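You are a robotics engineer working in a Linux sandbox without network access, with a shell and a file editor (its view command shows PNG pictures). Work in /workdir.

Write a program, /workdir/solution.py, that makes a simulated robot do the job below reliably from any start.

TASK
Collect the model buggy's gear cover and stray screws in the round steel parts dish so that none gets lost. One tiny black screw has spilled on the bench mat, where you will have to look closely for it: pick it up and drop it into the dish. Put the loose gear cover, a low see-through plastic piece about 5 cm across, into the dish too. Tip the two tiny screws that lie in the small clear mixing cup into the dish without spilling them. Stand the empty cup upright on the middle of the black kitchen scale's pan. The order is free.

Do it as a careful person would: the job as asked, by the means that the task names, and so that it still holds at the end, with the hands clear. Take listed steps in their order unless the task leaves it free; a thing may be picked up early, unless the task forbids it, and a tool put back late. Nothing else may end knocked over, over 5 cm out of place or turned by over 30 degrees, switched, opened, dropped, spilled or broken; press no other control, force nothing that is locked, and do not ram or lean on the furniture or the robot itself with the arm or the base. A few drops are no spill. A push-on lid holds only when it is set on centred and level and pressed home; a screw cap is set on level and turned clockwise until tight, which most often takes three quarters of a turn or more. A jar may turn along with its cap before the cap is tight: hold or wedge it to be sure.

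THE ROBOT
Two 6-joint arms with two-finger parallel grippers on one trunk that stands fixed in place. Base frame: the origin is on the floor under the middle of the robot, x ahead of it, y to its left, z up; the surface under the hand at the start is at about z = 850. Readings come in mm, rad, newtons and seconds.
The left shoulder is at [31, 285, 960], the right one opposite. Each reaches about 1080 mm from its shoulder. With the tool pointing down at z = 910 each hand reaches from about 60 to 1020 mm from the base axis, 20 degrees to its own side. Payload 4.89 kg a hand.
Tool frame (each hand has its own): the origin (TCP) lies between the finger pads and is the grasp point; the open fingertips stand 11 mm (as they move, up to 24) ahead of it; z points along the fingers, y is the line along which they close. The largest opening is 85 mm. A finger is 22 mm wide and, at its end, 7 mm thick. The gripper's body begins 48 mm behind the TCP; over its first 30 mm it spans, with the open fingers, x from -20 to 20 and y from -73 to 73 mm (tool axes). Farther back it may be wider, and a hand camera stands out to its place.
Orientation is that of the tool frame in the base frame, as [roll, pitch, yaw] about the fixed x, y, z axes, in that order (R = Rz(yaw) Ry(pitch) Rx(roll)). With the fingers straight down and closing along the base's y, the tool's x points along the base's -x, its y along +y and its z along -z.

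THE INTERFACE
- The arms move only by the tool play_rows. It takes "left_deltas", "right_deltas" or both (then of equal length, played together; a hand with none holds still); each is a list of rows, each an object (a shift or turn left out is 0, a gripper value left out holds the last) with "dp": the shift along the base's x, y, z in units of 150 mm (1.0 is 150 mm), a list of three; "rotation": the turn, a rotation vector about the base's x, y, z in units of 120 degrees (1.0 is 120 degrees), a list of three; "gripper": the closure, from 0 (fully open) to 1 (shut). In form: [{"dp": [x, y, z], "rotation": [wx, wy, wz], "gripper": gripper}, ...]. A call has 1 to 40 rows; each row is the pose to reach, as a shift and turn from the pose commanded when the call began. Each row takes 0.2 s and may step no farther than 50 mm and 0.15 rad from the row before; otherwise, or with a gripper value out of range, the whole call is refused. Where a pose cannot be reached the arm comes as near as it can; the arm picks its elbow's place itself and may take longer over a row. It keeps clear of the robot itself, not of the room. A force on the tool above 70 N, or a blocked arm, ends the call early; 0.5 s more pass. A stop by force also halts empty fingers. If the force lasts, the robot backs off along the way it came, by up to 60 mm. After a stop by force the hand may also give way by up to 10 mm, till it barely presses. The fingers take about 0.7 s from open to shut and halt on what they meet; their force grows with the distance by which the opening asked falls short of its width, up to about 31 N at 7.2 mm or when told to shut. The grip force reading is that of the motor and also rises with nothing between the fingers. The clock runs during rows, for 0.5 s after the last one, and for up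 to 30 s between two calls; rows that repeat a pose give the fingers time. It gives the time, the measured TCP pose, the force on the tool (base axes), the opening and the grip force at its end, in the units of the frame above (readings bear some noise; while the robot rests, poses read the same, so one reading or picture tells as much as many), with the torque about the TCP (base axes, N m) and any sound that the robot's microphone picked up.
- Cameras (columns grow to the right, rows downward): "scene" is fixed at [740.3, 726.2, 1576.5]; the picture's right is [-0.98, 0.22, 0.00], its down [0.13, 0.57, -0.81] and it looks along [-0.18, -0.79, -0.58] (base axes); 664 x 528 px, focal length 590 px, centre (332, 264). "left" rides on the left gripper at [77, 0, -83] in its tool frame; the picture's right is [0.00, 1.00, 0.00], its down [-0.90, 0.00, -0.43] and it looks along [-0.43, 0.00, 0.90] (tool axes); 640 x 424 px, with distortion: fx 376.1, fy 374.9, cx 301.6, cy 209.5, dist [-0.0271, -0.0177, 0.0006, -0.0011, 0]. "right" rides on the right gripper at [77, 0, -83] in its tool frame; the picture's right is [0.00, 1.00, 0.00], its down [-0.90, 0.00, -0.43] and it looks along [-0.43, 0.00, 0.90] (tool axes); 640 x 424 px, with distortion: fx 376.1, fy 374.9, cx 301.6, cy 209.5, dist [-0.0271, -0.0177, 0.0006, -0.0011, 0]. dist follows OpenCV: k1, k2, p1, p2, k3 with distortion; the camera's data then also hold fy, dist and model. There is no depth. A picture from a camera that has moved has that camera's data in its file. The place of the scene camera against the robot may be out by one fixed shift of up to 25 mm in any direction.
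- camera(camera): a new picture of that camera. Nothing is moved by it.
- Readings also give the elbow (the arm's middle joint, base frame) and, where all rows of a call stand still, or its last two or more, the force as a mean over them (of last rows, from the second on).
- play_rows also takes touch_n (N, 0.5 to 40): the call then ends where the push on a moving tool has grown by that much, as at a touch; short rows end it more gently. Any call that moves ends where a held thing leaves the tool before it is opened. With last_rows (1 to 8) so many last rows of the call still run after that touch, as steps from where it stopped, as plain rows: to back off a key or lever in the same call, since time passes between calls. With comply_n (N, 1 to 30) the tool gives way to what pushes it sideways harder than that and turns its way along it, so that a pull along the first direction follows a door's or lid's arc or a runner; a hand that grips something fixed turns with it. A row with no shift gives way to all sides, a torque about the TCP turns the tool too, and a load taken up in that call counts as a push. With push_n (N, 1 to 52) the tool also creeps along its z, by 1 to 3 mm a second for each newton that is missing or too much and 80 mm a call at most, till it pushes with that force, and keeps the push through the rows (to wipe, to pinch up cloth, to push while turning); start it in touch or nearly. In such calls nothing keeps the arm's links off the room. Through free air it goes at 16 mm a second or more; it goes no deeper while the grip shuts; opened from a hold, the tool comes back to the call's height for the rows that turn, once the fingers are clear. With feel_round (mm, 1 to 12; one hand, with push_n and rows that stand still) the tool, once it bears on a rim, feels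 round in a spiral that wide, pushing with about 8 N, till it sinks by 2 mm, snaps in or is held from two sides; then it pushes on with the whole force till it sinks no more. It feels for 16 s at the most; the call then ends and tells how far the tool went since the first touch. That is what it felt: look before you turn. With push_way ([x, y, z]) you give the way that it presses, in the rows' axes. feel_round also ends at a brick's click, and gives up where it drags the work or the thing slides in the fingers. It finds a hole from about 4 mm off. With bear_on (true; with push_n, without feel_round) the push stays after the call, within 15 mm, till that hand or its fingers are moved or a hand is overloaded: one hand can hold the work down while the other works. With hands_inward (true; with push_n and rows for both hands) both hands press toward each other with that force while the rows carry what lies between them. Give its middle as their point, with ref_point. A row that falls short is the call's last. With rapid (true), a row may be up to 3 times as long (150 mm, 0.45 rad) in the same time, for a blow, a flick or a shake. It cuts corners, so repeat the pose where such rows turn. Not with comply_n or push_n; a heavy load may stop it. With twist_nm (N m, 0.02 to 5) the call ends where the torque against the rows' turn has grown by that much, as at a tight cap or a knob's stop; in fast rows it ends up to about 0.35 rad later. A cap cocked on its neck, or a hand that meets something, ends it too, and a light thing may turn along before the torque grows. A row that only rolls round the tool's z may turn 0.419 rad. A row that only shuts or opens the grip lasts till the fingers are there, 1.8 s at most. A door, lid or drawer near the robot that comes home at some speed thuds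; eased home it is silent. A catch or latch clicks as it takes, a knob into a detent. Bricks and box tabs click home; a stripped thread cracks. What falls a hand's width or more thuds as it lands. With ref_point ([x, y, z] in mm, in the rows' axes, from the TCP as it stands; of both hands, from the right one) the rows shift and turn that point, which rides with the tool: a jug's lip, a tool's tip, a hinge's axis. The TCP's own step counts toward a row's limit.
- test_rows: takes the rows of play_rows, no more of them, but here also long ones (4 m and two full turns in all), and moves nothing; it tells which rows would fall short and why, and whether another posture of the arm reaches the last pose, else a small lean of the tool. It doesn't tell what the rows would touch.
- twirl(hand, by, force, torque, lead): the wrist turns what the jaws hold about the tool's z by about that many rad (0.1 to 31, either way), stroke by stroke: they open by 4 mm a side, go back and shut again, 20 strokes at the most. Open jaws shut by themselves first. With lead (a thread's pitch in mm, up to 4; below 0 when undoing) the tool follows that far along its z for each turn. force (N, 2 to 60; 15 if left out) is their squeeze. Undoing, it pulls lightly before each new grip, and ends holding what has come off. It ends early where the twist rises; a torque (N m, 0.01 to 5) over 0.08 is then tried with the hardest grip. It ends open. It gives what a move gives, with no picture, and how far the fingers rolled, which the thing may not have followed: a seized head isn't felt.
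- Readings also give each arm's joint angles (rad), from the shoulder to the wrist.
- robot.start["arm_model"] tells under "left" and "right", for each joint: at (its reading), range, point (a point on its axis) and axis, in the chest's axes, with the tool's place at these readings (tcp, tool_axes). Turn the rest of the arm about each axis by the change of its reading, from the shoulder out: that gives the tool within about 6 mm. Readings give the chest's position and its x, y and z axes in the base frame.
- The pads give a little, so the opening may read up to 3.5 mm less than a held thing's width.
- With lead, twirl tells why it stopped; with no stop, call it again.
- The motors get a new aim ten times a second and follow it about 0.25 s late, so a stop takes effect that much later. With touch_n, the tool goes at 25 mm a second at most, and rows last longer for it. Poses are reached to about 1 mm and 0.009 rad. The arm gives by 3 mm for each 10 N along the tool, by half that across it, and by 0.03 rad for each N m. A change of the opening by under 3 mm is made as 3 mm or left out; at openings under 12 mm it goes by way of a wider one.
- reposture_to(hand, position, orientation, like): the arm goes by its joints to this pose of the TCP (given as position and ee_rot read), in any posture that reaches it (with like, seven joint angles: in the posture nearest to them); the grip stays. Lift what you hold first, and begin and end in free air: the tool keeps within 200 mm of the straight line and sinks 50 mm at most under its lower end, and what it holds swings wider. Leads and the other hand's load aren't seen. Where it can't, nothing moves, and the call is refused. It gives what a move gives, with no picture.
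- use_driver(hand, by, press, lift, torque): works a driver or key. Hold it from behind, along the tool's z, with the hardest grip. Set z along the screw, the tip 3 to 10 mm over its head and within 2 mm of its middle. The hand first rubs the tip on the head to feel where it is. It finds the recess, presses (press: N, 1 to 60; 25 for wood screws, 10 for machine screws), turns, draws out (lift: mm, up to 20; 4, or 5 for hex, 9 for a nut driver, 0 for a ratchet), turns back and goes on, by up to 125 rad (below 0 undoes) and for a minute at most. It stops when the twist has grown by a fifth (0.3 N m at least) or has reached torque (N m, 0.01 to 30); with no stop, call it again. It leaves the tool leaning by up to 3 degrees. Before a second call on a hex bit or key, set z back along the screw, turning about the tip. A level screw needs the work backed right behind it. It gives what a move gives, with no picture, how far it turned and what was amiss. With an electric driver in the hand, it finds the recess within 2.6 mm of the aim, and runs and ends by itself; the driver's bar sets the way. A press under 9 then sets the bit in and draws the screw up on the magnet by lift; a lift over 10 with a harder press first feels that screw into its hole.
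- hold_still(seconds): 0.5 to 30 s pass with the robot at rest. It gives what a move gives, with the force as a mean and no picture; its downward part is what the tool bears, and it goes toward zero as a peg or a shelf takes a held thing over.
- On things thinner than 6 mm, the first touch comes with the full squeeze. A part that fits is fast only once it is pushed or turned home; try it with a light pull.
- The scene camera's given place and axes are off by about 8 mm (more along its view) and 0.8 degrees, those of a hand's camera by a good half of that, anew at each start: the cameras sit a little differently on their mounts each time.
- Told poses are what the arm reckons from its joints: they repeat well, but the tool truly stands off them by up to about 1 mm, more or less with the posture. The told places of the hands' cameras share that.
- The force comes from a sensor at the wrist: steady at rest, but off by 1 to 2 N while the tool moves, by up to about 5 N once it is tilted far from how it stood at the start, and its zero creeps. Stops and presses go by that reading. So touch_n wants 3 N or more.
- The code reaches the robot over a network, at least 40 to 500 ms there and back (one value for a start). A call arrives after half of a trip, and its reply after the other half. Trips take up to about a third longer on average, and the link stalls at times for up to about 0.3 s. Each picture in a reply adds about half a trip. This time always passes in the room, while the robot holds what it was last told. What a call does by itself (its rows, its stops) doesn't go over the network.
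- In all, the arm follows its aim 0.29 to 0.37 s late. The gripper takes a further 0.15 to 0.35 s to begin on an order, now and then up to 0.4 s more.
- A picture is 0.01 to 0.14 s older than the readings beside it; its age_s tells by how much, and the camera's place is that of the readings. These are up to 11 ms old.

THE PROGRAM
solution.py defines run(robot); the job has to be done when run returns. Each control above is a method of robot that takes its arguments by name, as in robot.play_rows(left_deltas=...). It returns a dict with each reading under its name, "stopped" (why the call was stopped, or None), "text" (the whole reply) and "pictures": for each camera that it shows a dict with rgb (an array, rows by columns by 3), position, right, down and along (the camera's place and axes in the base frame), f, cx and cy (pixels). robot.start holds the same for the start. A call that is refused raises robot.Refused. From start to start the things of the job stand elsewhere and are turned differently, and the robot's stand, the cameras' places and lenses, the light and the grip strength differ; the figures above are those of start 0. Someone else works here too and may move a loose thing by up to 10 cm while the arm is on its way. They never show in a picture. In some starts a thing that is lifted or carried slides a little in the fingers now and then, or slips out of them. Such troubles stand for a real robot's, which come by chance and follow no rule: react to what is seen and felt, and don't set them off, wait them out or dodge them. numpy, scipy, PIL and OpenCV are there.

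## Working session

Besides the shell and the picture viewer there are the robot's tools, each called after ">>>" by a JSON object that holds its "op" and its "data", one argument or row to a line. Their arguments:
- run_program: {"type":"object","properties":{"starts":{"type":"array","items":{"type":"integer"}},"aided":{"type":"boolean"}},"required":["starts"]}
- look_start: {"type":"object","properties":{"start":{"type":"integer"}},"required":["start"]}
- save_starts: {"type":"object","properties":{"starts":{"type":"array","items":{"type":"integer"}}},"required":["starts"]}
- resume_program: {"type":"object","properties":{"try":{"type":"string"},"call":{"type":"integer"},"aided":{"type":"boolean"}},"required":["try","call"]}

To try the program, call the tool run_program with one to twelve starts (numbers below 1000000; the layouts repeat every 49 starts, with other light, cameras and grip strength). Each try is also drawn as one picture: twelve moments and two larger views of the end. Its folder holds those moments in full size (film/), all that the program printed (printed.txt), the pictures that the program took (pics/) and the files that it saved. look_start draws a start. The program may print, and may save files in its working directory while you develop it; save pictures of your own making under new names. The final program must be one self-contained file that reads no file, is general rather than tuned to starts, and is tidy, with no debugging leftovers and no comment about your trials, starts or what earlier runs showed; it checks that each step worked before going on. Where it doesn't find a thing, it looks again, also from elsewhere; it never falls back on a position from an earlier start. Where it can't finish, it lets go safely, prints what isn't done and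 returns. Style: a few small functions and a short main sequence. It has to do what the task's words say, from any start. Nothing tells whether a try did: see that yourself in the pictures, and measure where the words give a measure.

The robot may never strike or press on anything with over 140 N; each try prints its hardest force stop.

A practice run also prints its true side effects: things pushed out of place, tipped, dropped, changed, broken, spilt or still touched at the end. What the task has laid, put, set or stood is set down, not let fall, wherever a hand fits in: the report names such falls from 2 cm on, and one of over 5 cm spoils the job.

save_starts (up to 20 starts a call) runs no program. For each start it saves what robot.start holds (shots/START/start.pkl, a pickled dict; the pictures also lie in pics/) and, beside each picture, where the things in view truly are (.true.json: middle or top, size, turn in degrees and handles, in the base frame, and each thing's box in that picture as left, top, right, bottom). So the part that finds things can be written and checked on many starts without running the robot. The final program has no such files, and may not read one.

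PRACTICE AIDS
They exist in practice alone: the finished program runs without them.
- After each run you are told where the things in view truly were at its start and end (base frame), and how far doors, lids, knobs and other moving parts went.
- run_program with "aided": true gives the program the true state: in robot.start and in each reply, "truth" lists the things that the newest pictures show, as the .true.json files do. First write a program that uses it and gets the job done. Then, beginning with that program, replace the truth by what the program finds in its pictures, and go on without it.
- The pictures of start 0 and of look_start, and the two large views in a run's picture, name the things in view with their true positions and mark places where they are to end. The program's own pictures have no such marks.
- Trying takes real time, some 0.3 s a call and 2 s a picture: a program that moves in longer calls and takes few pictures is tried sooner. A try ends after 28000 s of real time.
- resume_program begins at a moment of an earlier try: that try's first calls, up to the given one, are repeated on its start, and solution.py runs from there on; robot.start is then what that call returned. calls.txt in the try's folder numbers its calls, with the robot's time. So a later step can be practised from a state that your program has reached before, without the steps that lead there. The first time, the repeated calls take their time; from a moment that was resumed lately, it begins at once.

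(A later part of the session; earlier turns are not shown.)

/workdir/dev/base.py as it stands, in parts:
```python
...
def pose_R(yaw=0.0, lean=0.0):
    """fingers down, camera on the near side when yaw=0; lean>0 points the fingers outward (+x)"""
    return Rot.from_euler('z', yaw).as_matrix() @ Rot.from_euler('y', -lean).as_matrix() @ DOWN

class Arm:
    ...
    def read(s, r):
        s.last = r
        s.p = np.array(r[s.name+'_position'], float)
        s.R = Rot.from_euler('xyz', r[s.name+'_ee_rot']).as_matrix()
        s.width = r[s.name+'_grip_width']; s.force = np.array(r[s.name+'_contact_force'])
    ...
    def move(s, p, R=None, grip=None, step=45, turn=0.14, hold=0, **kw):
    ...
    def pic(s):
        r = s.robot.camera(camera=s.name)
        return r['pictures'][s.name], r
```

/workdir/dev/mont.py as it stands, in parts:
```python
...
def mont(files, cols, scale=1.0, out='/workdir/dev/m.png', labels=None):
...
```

View /workdir/dev/m.png

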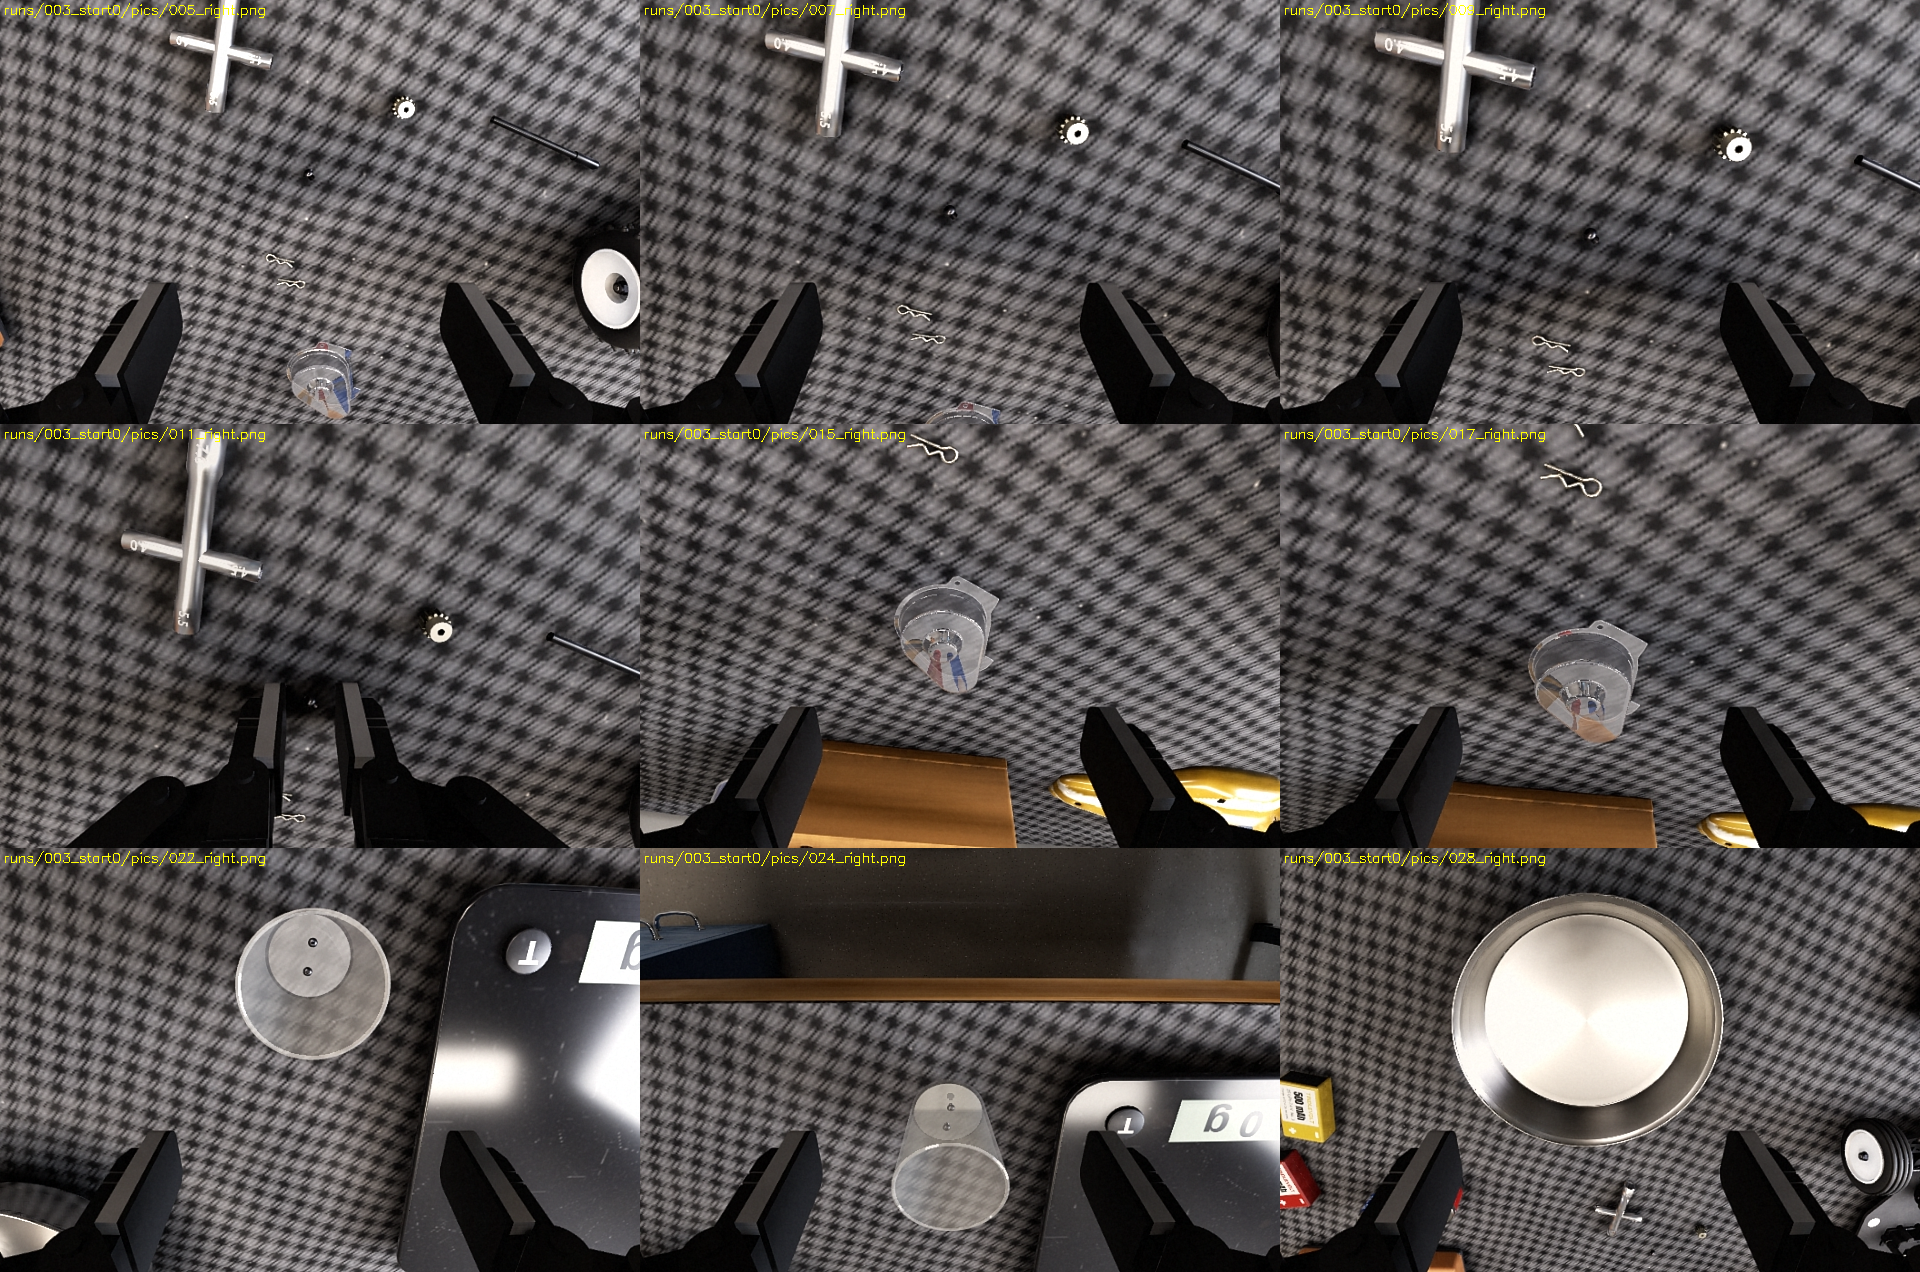

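```bash
cd /workdir; cat > dev/geo.py <<'E'
import numpy as np, cv2, pickle
def project(pic, P):
    d = np.asarray(P, float) - pic['position']
    z = d @ np.asarray(pic['along']); x = d @ np.asarray(pic['right'])/z; y = d @ np.asarray(pic['down'])/z
    k1,k2,p1,p2,k3 = pic.get('dist', np.zeros(5))
    r2 = x*x+y*y; g = 1+r2*(k1+r2*(k2+r2*k3))
    u = x*g+2*p1*x*y+p2*(r2+2*x*x); v = y*g+p1*(r2+2*y*y)+2*p2*x*y
    return np.stack([pic['f']*u+pic['cx'], pic.get('fy',pic['f'])*v+pic['cy']], -1)
def ortho(pic, x0, x1, y0, y1, res, z=850):
    X, Y = np.meshgrid(np.arange(x0, x1, res), np.arange(y0, y1, res), indexing='ij')
    uv = project(pic, np.stack([X, Y, np.full_like(X, z)], -1)).astype(np.float32)
    return cv2.remap(pic['rgb'], uv[...,0], uv[...,1], cv2.INTER_CUBIC)
E
python3 - <<'E'
import sys; sys.path.insert(0,'dev')
from geo import *; from mont import mont
a=pickle.load(open('runs/003_start0/scan.pkl','rb'))[:4]+[pickle.load(open('runs/002_start0/scan.pkl','rb'))[i] for i in (10,11,14,15)]
ims=[]
for p in a:
    o=ortho(p,823-24,823+24,-45-24,-45+24,0.1,852)
    ims.append((255*(o/255.)**0.6).astype(np.uint8)[...,::-1])
mont(ims,4)
p=a[1]; u,v=project(p,[823,-45,852]); print(u,v)
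np.set_printoptions(linewidth=250)
print(p['rgb'][200:226,298:324,1])
E
```

```text
303.5839080464384 208.58723604383687
[[ 83  85  91  93  99 103 103  99  87  77  62  42  25  29  50  68  80  82  84  77  63  50  45  55  65  73]
 [ 87  90  94  96  96  97  95  84  69  55  49  42  36  41  56  75  80  78  74  68  60  50  48  61  76  84]
 [ 96  93  93  98  94  85  78  65  46  27  35  44  53  61  69  82  82  72  60  53  51  48  57  74  88  98]
 [100  95  96  96  88  74  63  52  36  19  35  53  70  75  77  80  75  63  47  46  50  56  66  83  98 105]
 [ 93  89  84  78  68  54  44  40  39  34  49  69  78  76  72  68  62  53  38  46  61  73  83  90 100 104]
 [ 89  80  75  67  53  39  30  31  43  34  15   7   9  19  42  52  46  38  28  40  66  87  98  97 103 102]
 [ 79  66  59  50  40  31  29  24   9   3   6   4   4   5   8  17  32  37  37  49  70  93 103 100 100  98]
 [ 67  59  50  43  38  35  32  10   0   0   2   6   7  11  10   3  19  39  54  65  73  84  87  85  83  84]
 [ 54  51  41  34  32  27  12   0   0   0   3  12  21  25  27  22  19  41  69  79  80  82  78  76  74  78]
 [ 48  41  33  29  30  20   4   0   0   0  12  29  45  49  62  71  48  46  72  77  76  74  70  72  74  79]
 [ 46  38  31  29  28  17   6   2   4  10  33  96 100  76 116 159  91  51  68  70  65  65  64  68  78  85]
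 [ 44  39  30  28  25  14  12  14  17  27  85 192 115  95 181 231 106  44  62  63  61  61  60  67  79  87]
 [ 44  38  30  27  24  18  18  21  24  53 153 146  72 129 220 162  38  17  55  62  62  62  63  69  79  85]
 [ 55  48  37  28  26  23  22  28  36  83 196 149 126 196 161  68   6   1  30  56  63  66  67  75  85  87]
 [ 50  44  34  24  19  13  16  23  34  58 114  89  66  67  41  18   4   3   2  37  70  73  76  83  89  88]
 [ 34  26  18  15  14  11  17  23  28  30  38  31  19   6  20  36  22   8   0  40  68  69  70  76  79  79]
 [ 21  15  12   9   9  10  13  24  26  30  32  19   7   5  16  39  46  25  14  61  71  69  68  69  68  69]
 [ 16  11  12  12  12  11  12  17  20  22  24  23  12   6   7  24  49  46  44  64  64  63  63  65  68  71]
 [ 17  17  17  16  14  15  18  20  21  18  24  28  31  21   5  14  35  45  42  44  49  59  64  70  76  81]
 [ 19  19  21  18  19  19  20  22  20  16  23  31  40  46  29  35  46  40  30  34  45  57  66  75  83  87]
 [ 27  23  23  20  19  19  18  21  19  16  23  30  38  48  51  52  49  43  39  46  56  66  73  86  92  87]
 [ 32  28  27  22  22  20  18  20  20  19  26  29  36  40  36  32  39  49  57  63  70  77  82  94 100  80]
 [ 43  36  31  26  23  22  18  18  20  22  29  30  38  37  36  37  46  57  69  75  82  84  84  87  87  68]
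 [ 56  47  37  26  22  21  16  17  23  27  29  28  33  39  48  54  63  70  77  82  88  90  80  69  61  52]
 [ 71  59  45  30  24  20  15  20  23  25  24  25  25  41  61  75  79  81  85  89  96  97  73  47  28  32]
 [ 77  59  45  30  28  28  28  34  36  38  38  35  35  51  69  80  83  82  81  79  77  75  63  48  38  42]]
```

View /workdir/dev/m.png

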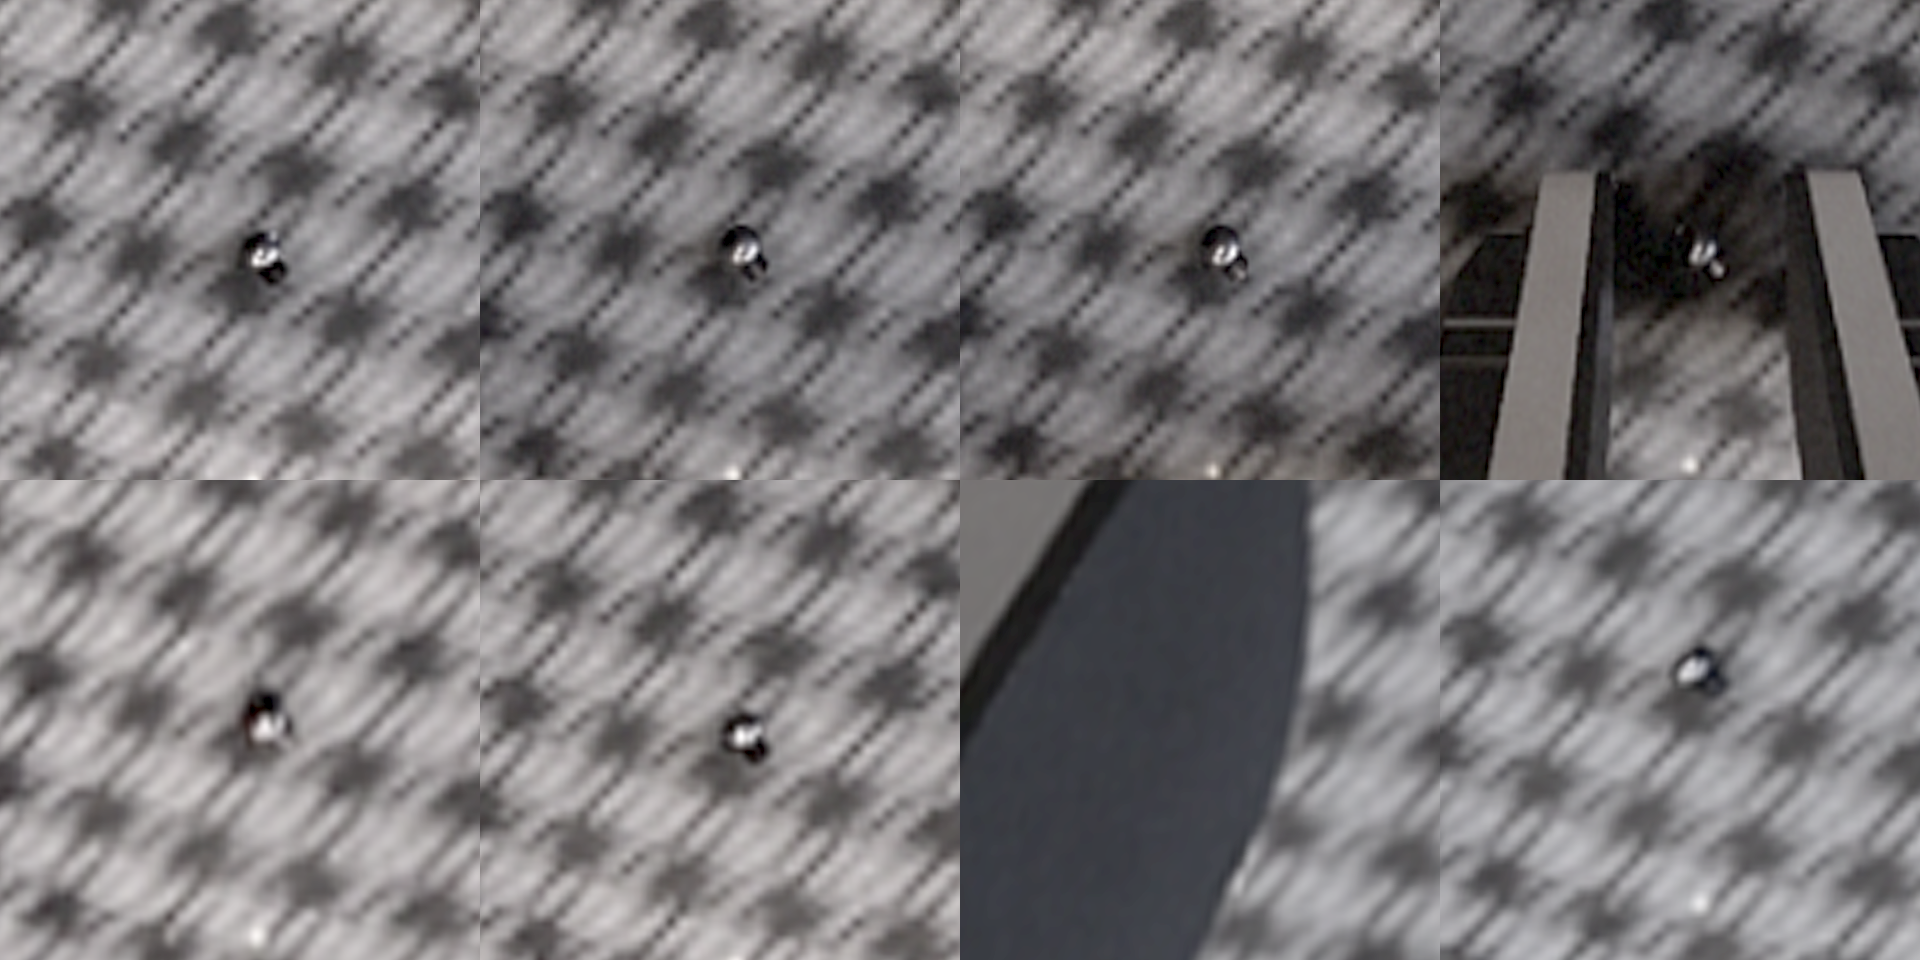

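```bash
cd /workdir; cat dev/base.py > solution.py; cat >> solution.py <<'E'

def run(robot):
    L, A = Arm(robot, 'left'), Arm(robot, 'right')
    log = []
    def look(tag):
        pic, r2 = L.pic()
        pic = dict(pic); pic['tcp'] = A.p.copy(); pic['R'] = A.R.copy(); pic['width'] = A.width
        log.append(pic); print(tag, A.p, A.width, A.last['right_grip_force'], L.p)
    A.move([500, -150, 1050], pose_R(0, 0), grip=0)
    L.move([500, 250, 1200], pose_R(0, 0))
    L.move([500, 170, 1170], pose_R(-np.pi/2, np.radians(64.6)), hold=1)
    look('side')
    A.move(A.cp, pose_R(np.pi/2, 0), hold=1); look('front')
    for g in (0.2, 0.4, 0.6, 0.8, 0.9, 1.0):
        A.move(A.cp, grip=g, hold=4); look(g)
    A.move(A.cp, pose_R(0, 0), hold=1); look('side shut')
    pickle.dump(log, open('scan.pkl', 'wb'))
    # finger length by touch
    L.move([400, 350, 1200], pose_R(0, 0))
    for g in (0, 0.2, 0.4, 0.5, 0.6, 0.8, 0.85, 1.0):
        A.move([450, -350, 885], grip=g, hold=3)
        r = A.move([450, -350, 850], step=3, touch_n=3)
        print(g, A.width, A.p, A.force, r['stopped'])
        r = robot.hold_still(seconds=0.5); A.read(r); print('    ', A.p, A.force)
        A.move([450, -350, 885])
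    print(r['text'])
E
```

```text
(no output)
```

>>> {"op": "run_program", "data": {
  "starts": [0]
}}

```text
start 0: the program ran to its end; ended at 78 s after 53 calls; force stops 0; side effects: none; picture: runs/004_start0/film.png
truly, at the start (base frame, mm): steel parts dish middle [593.0, -108.0, 871.0], turned -27.0 degrees; clear gear cover middle [957.0, -35.0, 858.0], turned -21.0 degrees; mixing cup middle [410.0, 52.0, 878.0], turned 170.0 degrees; kitchen scale pan top [508.0, 190.0, 868.0], turned -90.0 degrees; kitchen scale tare button middle [404.0, 135.0, 869.0], slid to -0.0 (shut 0.0, open 2.0); kitchen scale middle [490.0, 190.0, 859.0], turned -90.0 degrees
truly, at the end (base frame, mm): steel parts dish middle [593.0, -108.0, 871.0], turned -27.0 degrees; clear gear cover middle [957.0, -35.0, 858.0], turned -21.0 degrees; mixing cup middle [410.0, 52.0, 878.0], turned 170.0 degrees; kitchen scale pan top [508.0, 190.0, 868.0], turned -90.0 degrees; battery pack middle [660.0, -310.0, 858.0], turned -102.0 degrees; battery pack middle [665.0, -380.0, 858.0], turned -10.0 degrees; battery pack middle [730.0, -350.0, 858.0], turned -82.0 degrees; brushed motor middle [755.0, -275.0, 866.0], turned -90.0 degrees; brushed motor middle [740.0, -220.0, 866.0], turned -90.0 degrees; charger mode dial middle [770.0, -520.0, 894.0], turned to 0.0 degrees (shut 0.0, open 90.0); battery pack middle [670.0, -650.0, 858.0], turned -20.0 degrees; pack charger middle [790.0, -510.0, 873.0], turned -90.0 degrees; kitchen scale middle [490.0, 190.0, 859.0], turned -90.0 degrees; kitchen scale tare button middle [404.0, 135.0, 869.0], slid to -0.0 (shut 0.0, open 2.0); run-in voltage dial middle [844.0, -299.0, 884.0], turned to 0.0 degrees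 (shut 0.0, open 90.0); run-in stand switch middle [841.0, -248.0, 880.0], slid to 0.0 (shut 0.0, open 8.0)
truly, parts that move: kitchen scale tare button slides from 0 (shut) to 2 (open) mm: -0 at the start, -0 to -0 on the way, -0 at the end; steering knuckle turns from -25 (shut) to 25 (open) degrees: -0 at the start, -0 to -0 on the way, -0 at the end; front suspension arm turns from -2 (shut) to 11 (open) degrees: -0.1 at the start, -0.1 to -0.1 on the way, -0.1 at the end; steering knuckle turns from -25 (shut) to 25 (open) degrees: -0 at the start, -0 to -0 on the way, -0 at the end; steering knuckle turns from -25 (shut) to 25 (open) degrees: -0 at the start, -0 to -0 on the way, -0 at the end; front suspension arm turns from -2 (shut) to 11 (open) degrees: -0.1 at the start, -0.1 to -0.1 on the way, -0.1 at the end; front suspension arm turns from -2 (shut) to 11 (open) degrees: -0.1 at the start, -0.1 to -0.1 on the way, -0.1 at the end; charger mode dial turns from 0 (shut) to 90 (open) degrees: 0 at the start, 0 to 0 on the way, 0 at the end
n row 8 (right hand): the force on the tool changed by as much as was asked; the commanded pose now lies on the row's line, as far along as the tool got
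     [ 450.  -349.9  866.9] [ 1.2 -0.6  1.1]
0.4 51.2 [ 450.3 -349.9  870.6] [0.9 0.  0.8] stopped in row 7 (right hand): the force on the tool changed by as much as was asked; the commanded pose now lies on the row's line, as far along as the tool got
     [ 450.1 -349.8  870.6] [ 0.8 -0.1  0.9]
0.5 42.4 [ 450.1 -349.9  872.2] [ 0.3 -0.4  1. ] stopped in row 7 (right hand): the force on the tool changed by as much as was asked; the commanded pose now lies on the row's line, as far along as the tool got
     [ 449.9 -349.8  872.2] [ 0.3 -0.4  0.5]
0.6 34.4 [ 450.  -350.1  873.3] [ 0.6 -0.3  0.4] stopped in row 6 (right hand): the force on the tool changed by as much as was asked; the commanded pose now lies on the row's line, as far along as the tool got
     [ 449.8 -350.   873.3] [ 0.1 -0.3 -0.1]
0.8 17.2 [ 449.7 -349.7  874.3] [ 0.5 -0.4  0.5] stopped in row 6 (right hand): the force on the tool changed by as much as was asked; the commanded pose now lies on the row's line, as far along as the tool got
     [ 449.6 -349.7  874.3] [ 0.3 -0.4  0.1]
0.85 12.4 [ 449.8 -350.9  874.4] [ 0.1 -0.1  1.5] stopped in row 6 (right hand): the force on the tool changed by as much as was asked; the commanded pose now lies on the row's line, as far along as the tool got
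     [ 449.7 -350.9  874.4] [0.1 0.1 0.6]
1.0 0.0 [ 450.2 -349.6  874. ] [ 0.1 -0.1  0.2] stopped in row 6 (right hand): the force on the tool changed by as much as was asked; the commanded pose now lies on the row's line, as far along as the tool got
     [ 450.2 -349.6  874. ] [0.2 0.  0.3]
time_s: 76.9
left_position: [400.0, 350.0, 1199.2]
left_ee_rot: [3.14, 0.004, -3.141]
left_contact_force: [-0.3, 0.6, 0.5]
left_mean force: [-0.22, 0.56, 0.43]
left_moment: [-0.1, -0.03, 0.0]
left_grip_width: 85.2
left_grip_force: 0.0
left_joint angles: [-0.192, -0.393, 0.0, 1.737, 1.347, 1.573, -0.192]
left_elbow: [-98.1, 382.1, 1353.0]
right_position: [450.2, -349.6, 874.0]
right_ee_rot: [-3.14, 0.003, -3.138]
right_contact_force: [0.2, 0.0, 0.3]
right_mean force: [0.18, -0.2, 0.29]
right_moment: [0.01, -0.01, -0.03]
right_grip_width: 0.0
right_grip_force: 22.1
right_joint angles: [-0.166, -0.03, 0.0, 2.358, 2.332, 1.573, -0.169]
right_elbow: [49.0, -411.1, 1385.2]
chest position: [-0.1, 0.0, 960.2]
chest axes: [[1.0, 0.0, 0.0], [0.0, 1.0, 0.0], [0.0, 0.0, 1.0]]
```

```bash
cd /workdir; head -14 runs/004_start0/printed.txt | cut -c1-120; python3 - <<'E'
import sys; sys.path.insert(0,'dev')
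from geo import *; from mont import mont
a=pickle.load(open('runs/004_start0/scan.pkl','rb'))
ims=[]
for i,ax in ((0,0),(1,1),(3,1),(7,1)):
    p=a[i]; res=0.4
    U,V=np.meshgrid(np.arange(-130,130,res),np.arange(-240,40,res))
    P=p['tcp']+U[...,None]*p['R'][:,ax]+V[...,None]*p['R'][:,2]
    uv=project(p,P).astype(np.float32)
    o=cv2.remap(p['rgb'],uv[...,0],uv[...,1],cv2.INTER_CUBIC)
    o=np.ascontiguousarray((255*(o/255.)**0.55).astype(np.uint8)[...,::-1])
    for u in range(-120,130,20):
        x=int((u+130)/res); cv2.line(o,(x,0),(x,699),(0,160,0),1); cv2.putText(o,str(u),(x,690),0,0.4,(0,0,255))
    for v in range(-220,40,20):
        y=int((v+240)/res); cv2.line(o,(0,y),(649,y),(0,160,0),1); cv2.putText(o,str(v),(0,y),0,0.4,(0,0,255))
    ims.append(o)
mont(ims,2)
E
```

```text
side [ 499.9 -149.6 1049.5] 85.2 0.0 [ 500.4  170.  1170.7]
front [ 499.8 -150.1 1049.8] 85.2 0.1 [ 500.4  170.  1170.7]
0.2 [ 499.8 -150.1 1049.8] 68.4 0.0 [ 500.4  170.  1170.7]
0.4 [ 499.8 -150.1 1049.8] 51.2 0.0 [ 500.4  170.  1170.7]
0.6 [ 499.8 -150.1 1049.8] 34.4 0.1 [ 500.4  170.  1170.7]
0.8 [ 499.8 -150.1 1049.8] 17.2 0.1 [ 500.4  170.  1170.7]
0.9 [ 499.8 -150.1 1049.8] 8.8 0.1 [ 500.4  170.  1170.7]
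1.0 [ 499.8 -150.1 1049.8] 0.0 25.6 [ 500.4  170.  1170.7]
side shut [ 499.7 -150.  1049.7] 0.0 24.7 [ 500.4  170.  1170.7]
0 85.2 [ 450.1 -350.1  861.1] [ 0.8 -0.6  1.3] stopped in row 10 (right hand): the force on the tool changed by as much 
     [ 450.1 -350.1  861.1] [ 0.5 -0.6  1.1]
0.2 68.4 [ 450.1 -349.9  866.8] [ 1.5 -0.8  1.5] stopped in row 8 (right hand): the force on the tool changed by as much
     [ 450.  -349.9  866.9] [ 1.2 -0.6  1.1]
0.4 51.2 [ 450.3 -349.9  870.6] [0.9 0.  0.8] stopped in row 7 (right hand): the force on the tool changed by as much as
```

View /workdir/dev/m.png

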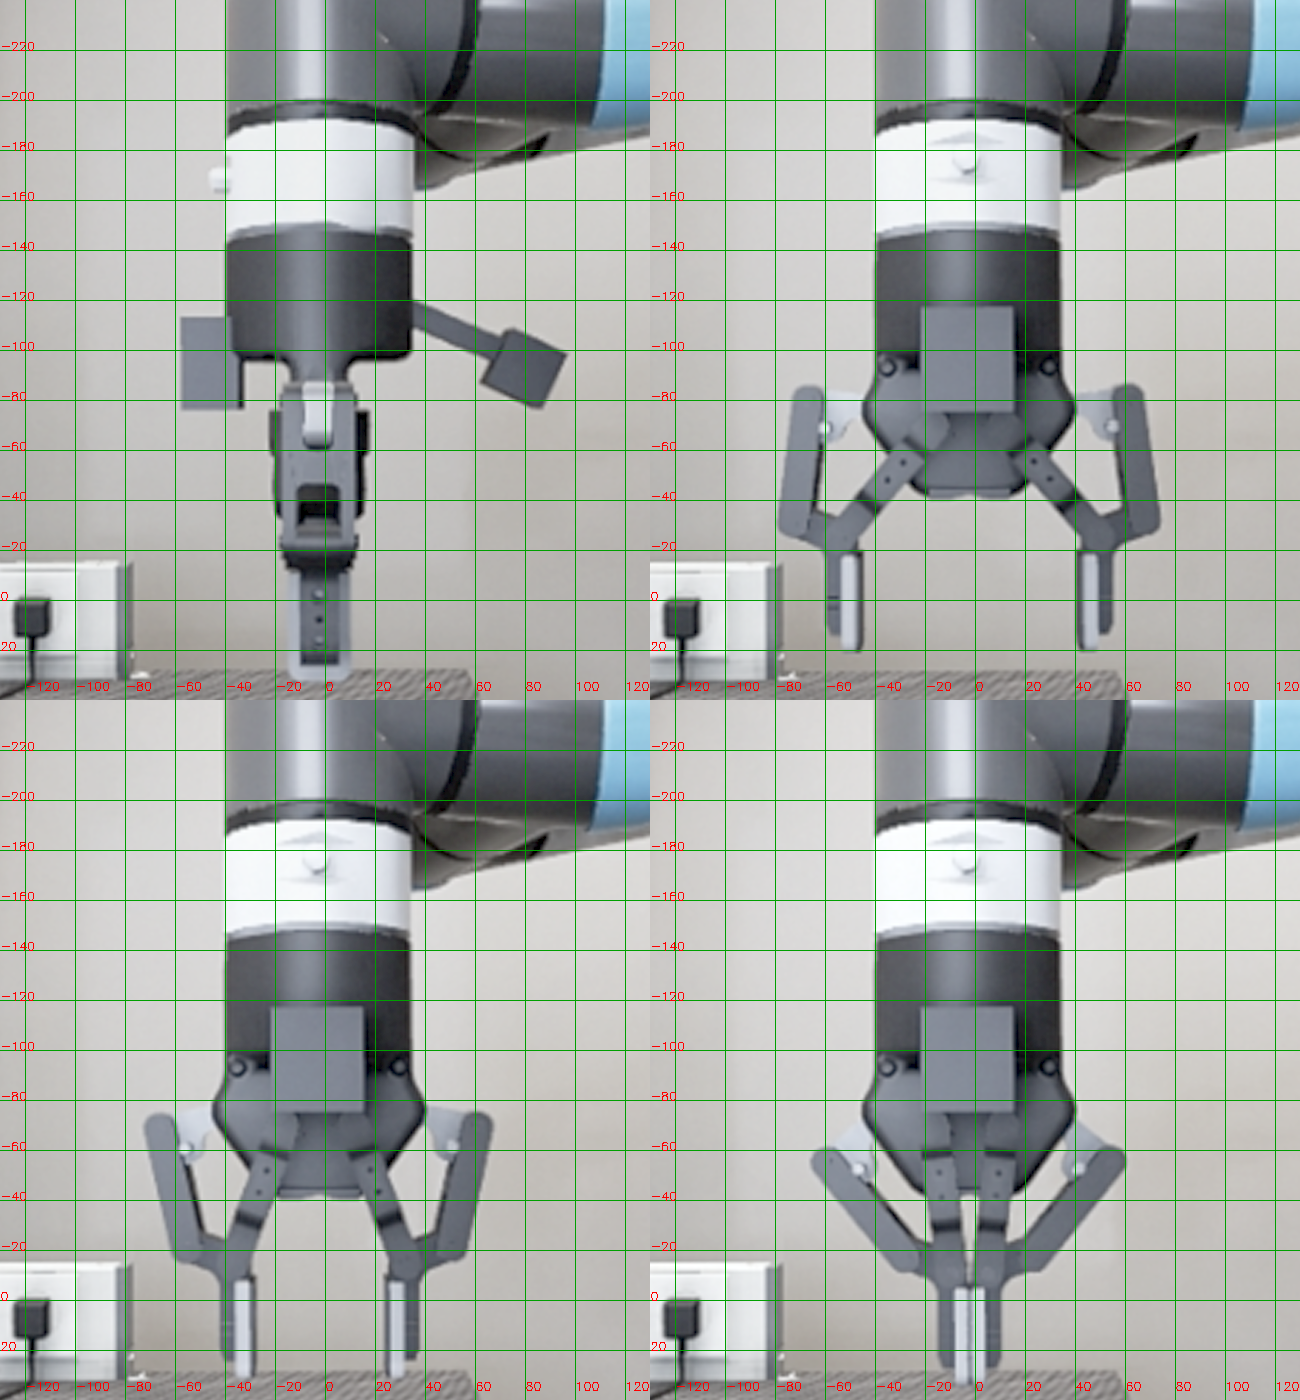

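```bash
cd /workdir; python3 - <<'E'
import sys,json; sys.path.insert(0,'dev')
from geo import *; from mont import mont
# median of scene orthos in scale-relative coordinates + object positions
ims=[];pts=[]
for s in range(20):
    d=pickle.load(open(f'shots/{s}/start.pkl','rb'))
    T={}
    for c in ['scene','left','right']:
        for t in json.load(open(f'/workdir/shots/{s}/pics/000_{c}.true.json'))['things']: T[t['name']]=t
    sx,sy,_=T['kitchen scale pan']['top']; sx-=18
    pts.append([(np.array(T[n]['centre'][:2])-[sx,sy]) for n in ('steel parts dish','clear gear cover','mixing cup')])
    for c in ('left','right'):
        p=dict(d['pictures'][c]); rgb=p['rgb'].astype(np.float32)+1
        rgb[275:,:190]=0; rgb[275:,430:]=0
        p['rgb']=rgb
        o=ortho(p,sx-200,sx+750,sy-950,sy+450,1.0); o[o.max(-1)<0.5]=np.nan; ims.append(o.astype(np.float16))
    if s<3: print(d['chest position'],d['arm_model']['left']['point'][0], sx, sy)
A=np.stack(ims); M=np.zeros(A.shape[1:],np.uint8)
for i in range(0,950,50): M[i:i+50]=np.nan_to_num(np.nanmedian(A[:,i:i+50].astype(np.float32),0)).clip(0,255)
M=np.ascontiguousarray(M[...,::-1])
for s,q in enumerate(pts):
    for (x,y),c,r in zip(q,((255,0,0),(0,255,0),(0,0,255)),(5,25,22)):
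        cv2.circle(M,(int(y+950),int(x+200)),r,c,1); cv2.putText(M,str(s),(int(y+950)-6,int(x+200)+4),0,0.4,c)
for x in range(-200,750,100): cv2.putText(M,str(x),(0,x+205),0,0.5,(0,255,255))
for y in range(-900,450,100): cv2.putText(M,str(y),(y+940,12),0,0.5,(0,255,255))
cv2.imwrite('dev/m.png',M)
E
```

```text
[-0.1, 0.0, 960.2] [60.0, 420.0, 0.0] 490.0 190.0
[0.1, 0.1, 959.8] [60.0, 420.0, 0.0] 440.0 290.0
[0.1, 0.0, 960.1] [60.0, 420.0, 0.0] 490.0 240.0<stdin>:19: RuntimeWarning: All-NaN slice encountered
```

View /workdir/dev/m.png

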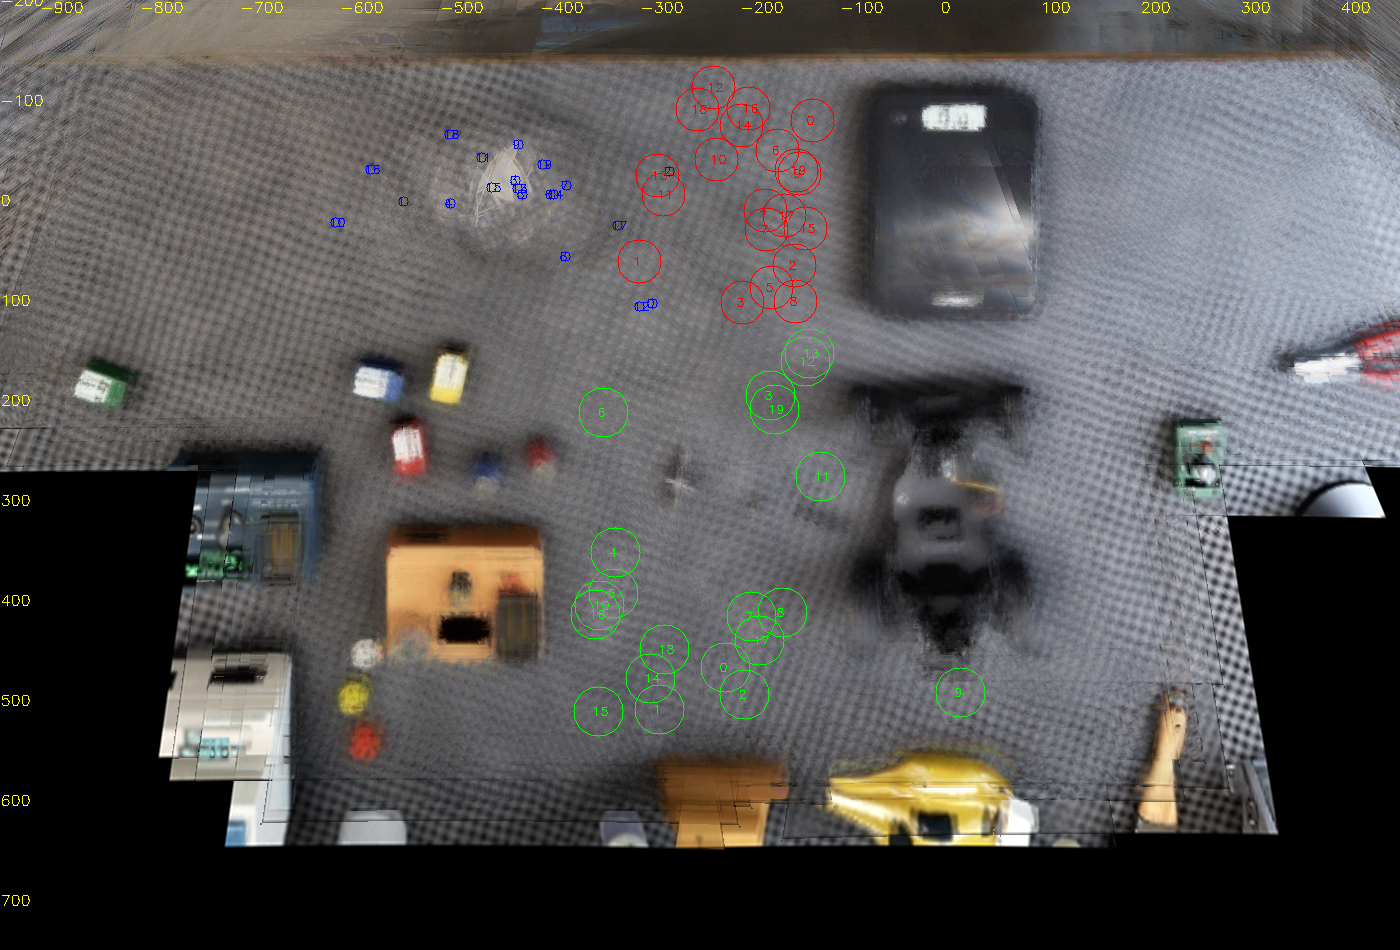

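```bash
cd /workdir; cat >> dev/base.py <<'E'

BASE = {'left': np.array([60., 420.]), 'right': np.array([60., -420.])}
def stretch(name, p, R):
    z = R[:, 2]; W = np.asarray(p, float) - 242*z
    d = W[:2] - BASE[name]; rho = np.linalg.norm(d)
    r = np.sqrt(max(rho**2 - 127**2, 1))
    a = np.arctan2(d[1], d[0]) + (1 if name == 'left' else -1)*np.arcsin(min(127/rho, 1))
    g = np.arctan2(z[0]*np.cos(a) + z[1]*np.sin(a), -z[2])
    return np.hypot(r - 100*np.cos(g), W[2] - 100*np.sin(g) - 960)
def radial(name, p):
    d = np.asarray(p)[:2] - BASE[name]; return np.arctan2(d[1], d[0])
def reach_R(name, p, yaw=0.0):
    a = radial(name, p)
    for lean in np.radians(np.arange(0, 50, 2)):
        R = Rot.from_rotvec(lean*np.array([np.sin(a), -np.cos(a), 0])).as_matrix() @ pose_R(yaw, 0)
        if stretch(name, p, R) < 800: break
    return R
E
cat dev/base.py > solution.py; cat >> solution.py <<'E'

def run(robot):
    L, A = Arm(robot, 'left'), Arm(robot, 'right')
    log = []; T = {t['name']: t for t in robot.start['truth']}
    def look(arm, tag):
        pic, r2 = arm.pic()
        pic = dict(pic); pic.update(tcp=arm.p.copy(), R=arm.R.copy(), tag=tag, hand=arm.name, truth=r2['truth'])
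        for t in r2['truth']: T[t['name']] = t
        log.append(pic)
    def go(arm, p, yaw=0.0):
        r = arm.move(p, reach_R(arm.name, p, yaw), hold=1)
        if r['stopped'] or np.linalg.norm(arm.p - p) > 3: print('short', arm.name, p, arm.p, r['stopped'])
    sx, sy = np.array(T['kitchen scale pan']['top'][:2]) - [18, 0]
    go(L, [330, 480, 1200])
    xs = (-50, 80, 210, 340, 440)
    go(A, [sx-50, sy-520, 1100])
    for i, y in enumerate((-520, -320, -120)):
        for x in (xs if i % 2 == 0 else xs[::-1]):
            go(A, [sx+x, sy+y, 975]); look(A, 'scan')
    go(A, [sx+300, sy-320, 1050]); go(A, [330, -480, 1200])
    go(L, [sx-50, sy+80, 1100])
    for x in xs:
        go(L, [sx+x, sy+80, 975]); look(L, 'scan')
    go(L, [sx+300, sy, 1050]); go(L, [330, 480, 1200])
    print('scale', sx, sy)
    for n in ('motor screw', 'clear gear cover', 'mixing cup', 'steel parts dish'):
        print(n, T.get(n))
    for n, z, tag in (('motor screw', 905, 'screw'), ('clear gear cover', 935, 'cover'), ('mixing cup', 965, 'cup')):
        if n not in T: continue
        c = np.array(T[n]['centre'])
        arm = A if c[1] < 40 or tag == 'cup' else L
        go(arm, [min(c[0], sx+400), c[1], 1050])
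        for yaw in (-0.8, 0, 0.8):
            yaw += radial(arm.name, c)*0.5
            p = c + 15*np.array([np.cos(yaw), np.sin(yaw), 0])*(c[0] < sx+400); p[2] = z
            if c[1] > sy - 190 and tag == 'screw': p[2] = 945
            if c[0] > sx + 450: p[0] = sx + 450
            go(arm, p, yaw); look(arm, tag)
        go(arm, [min(c[0], sx+400), c[1], 1050])
        go(arm, [330, 480 if arm is L else -480, 1200])
    pickle.dump(log, open('scan.pkl', 'wb'))
E
```

```text
(no output)
```

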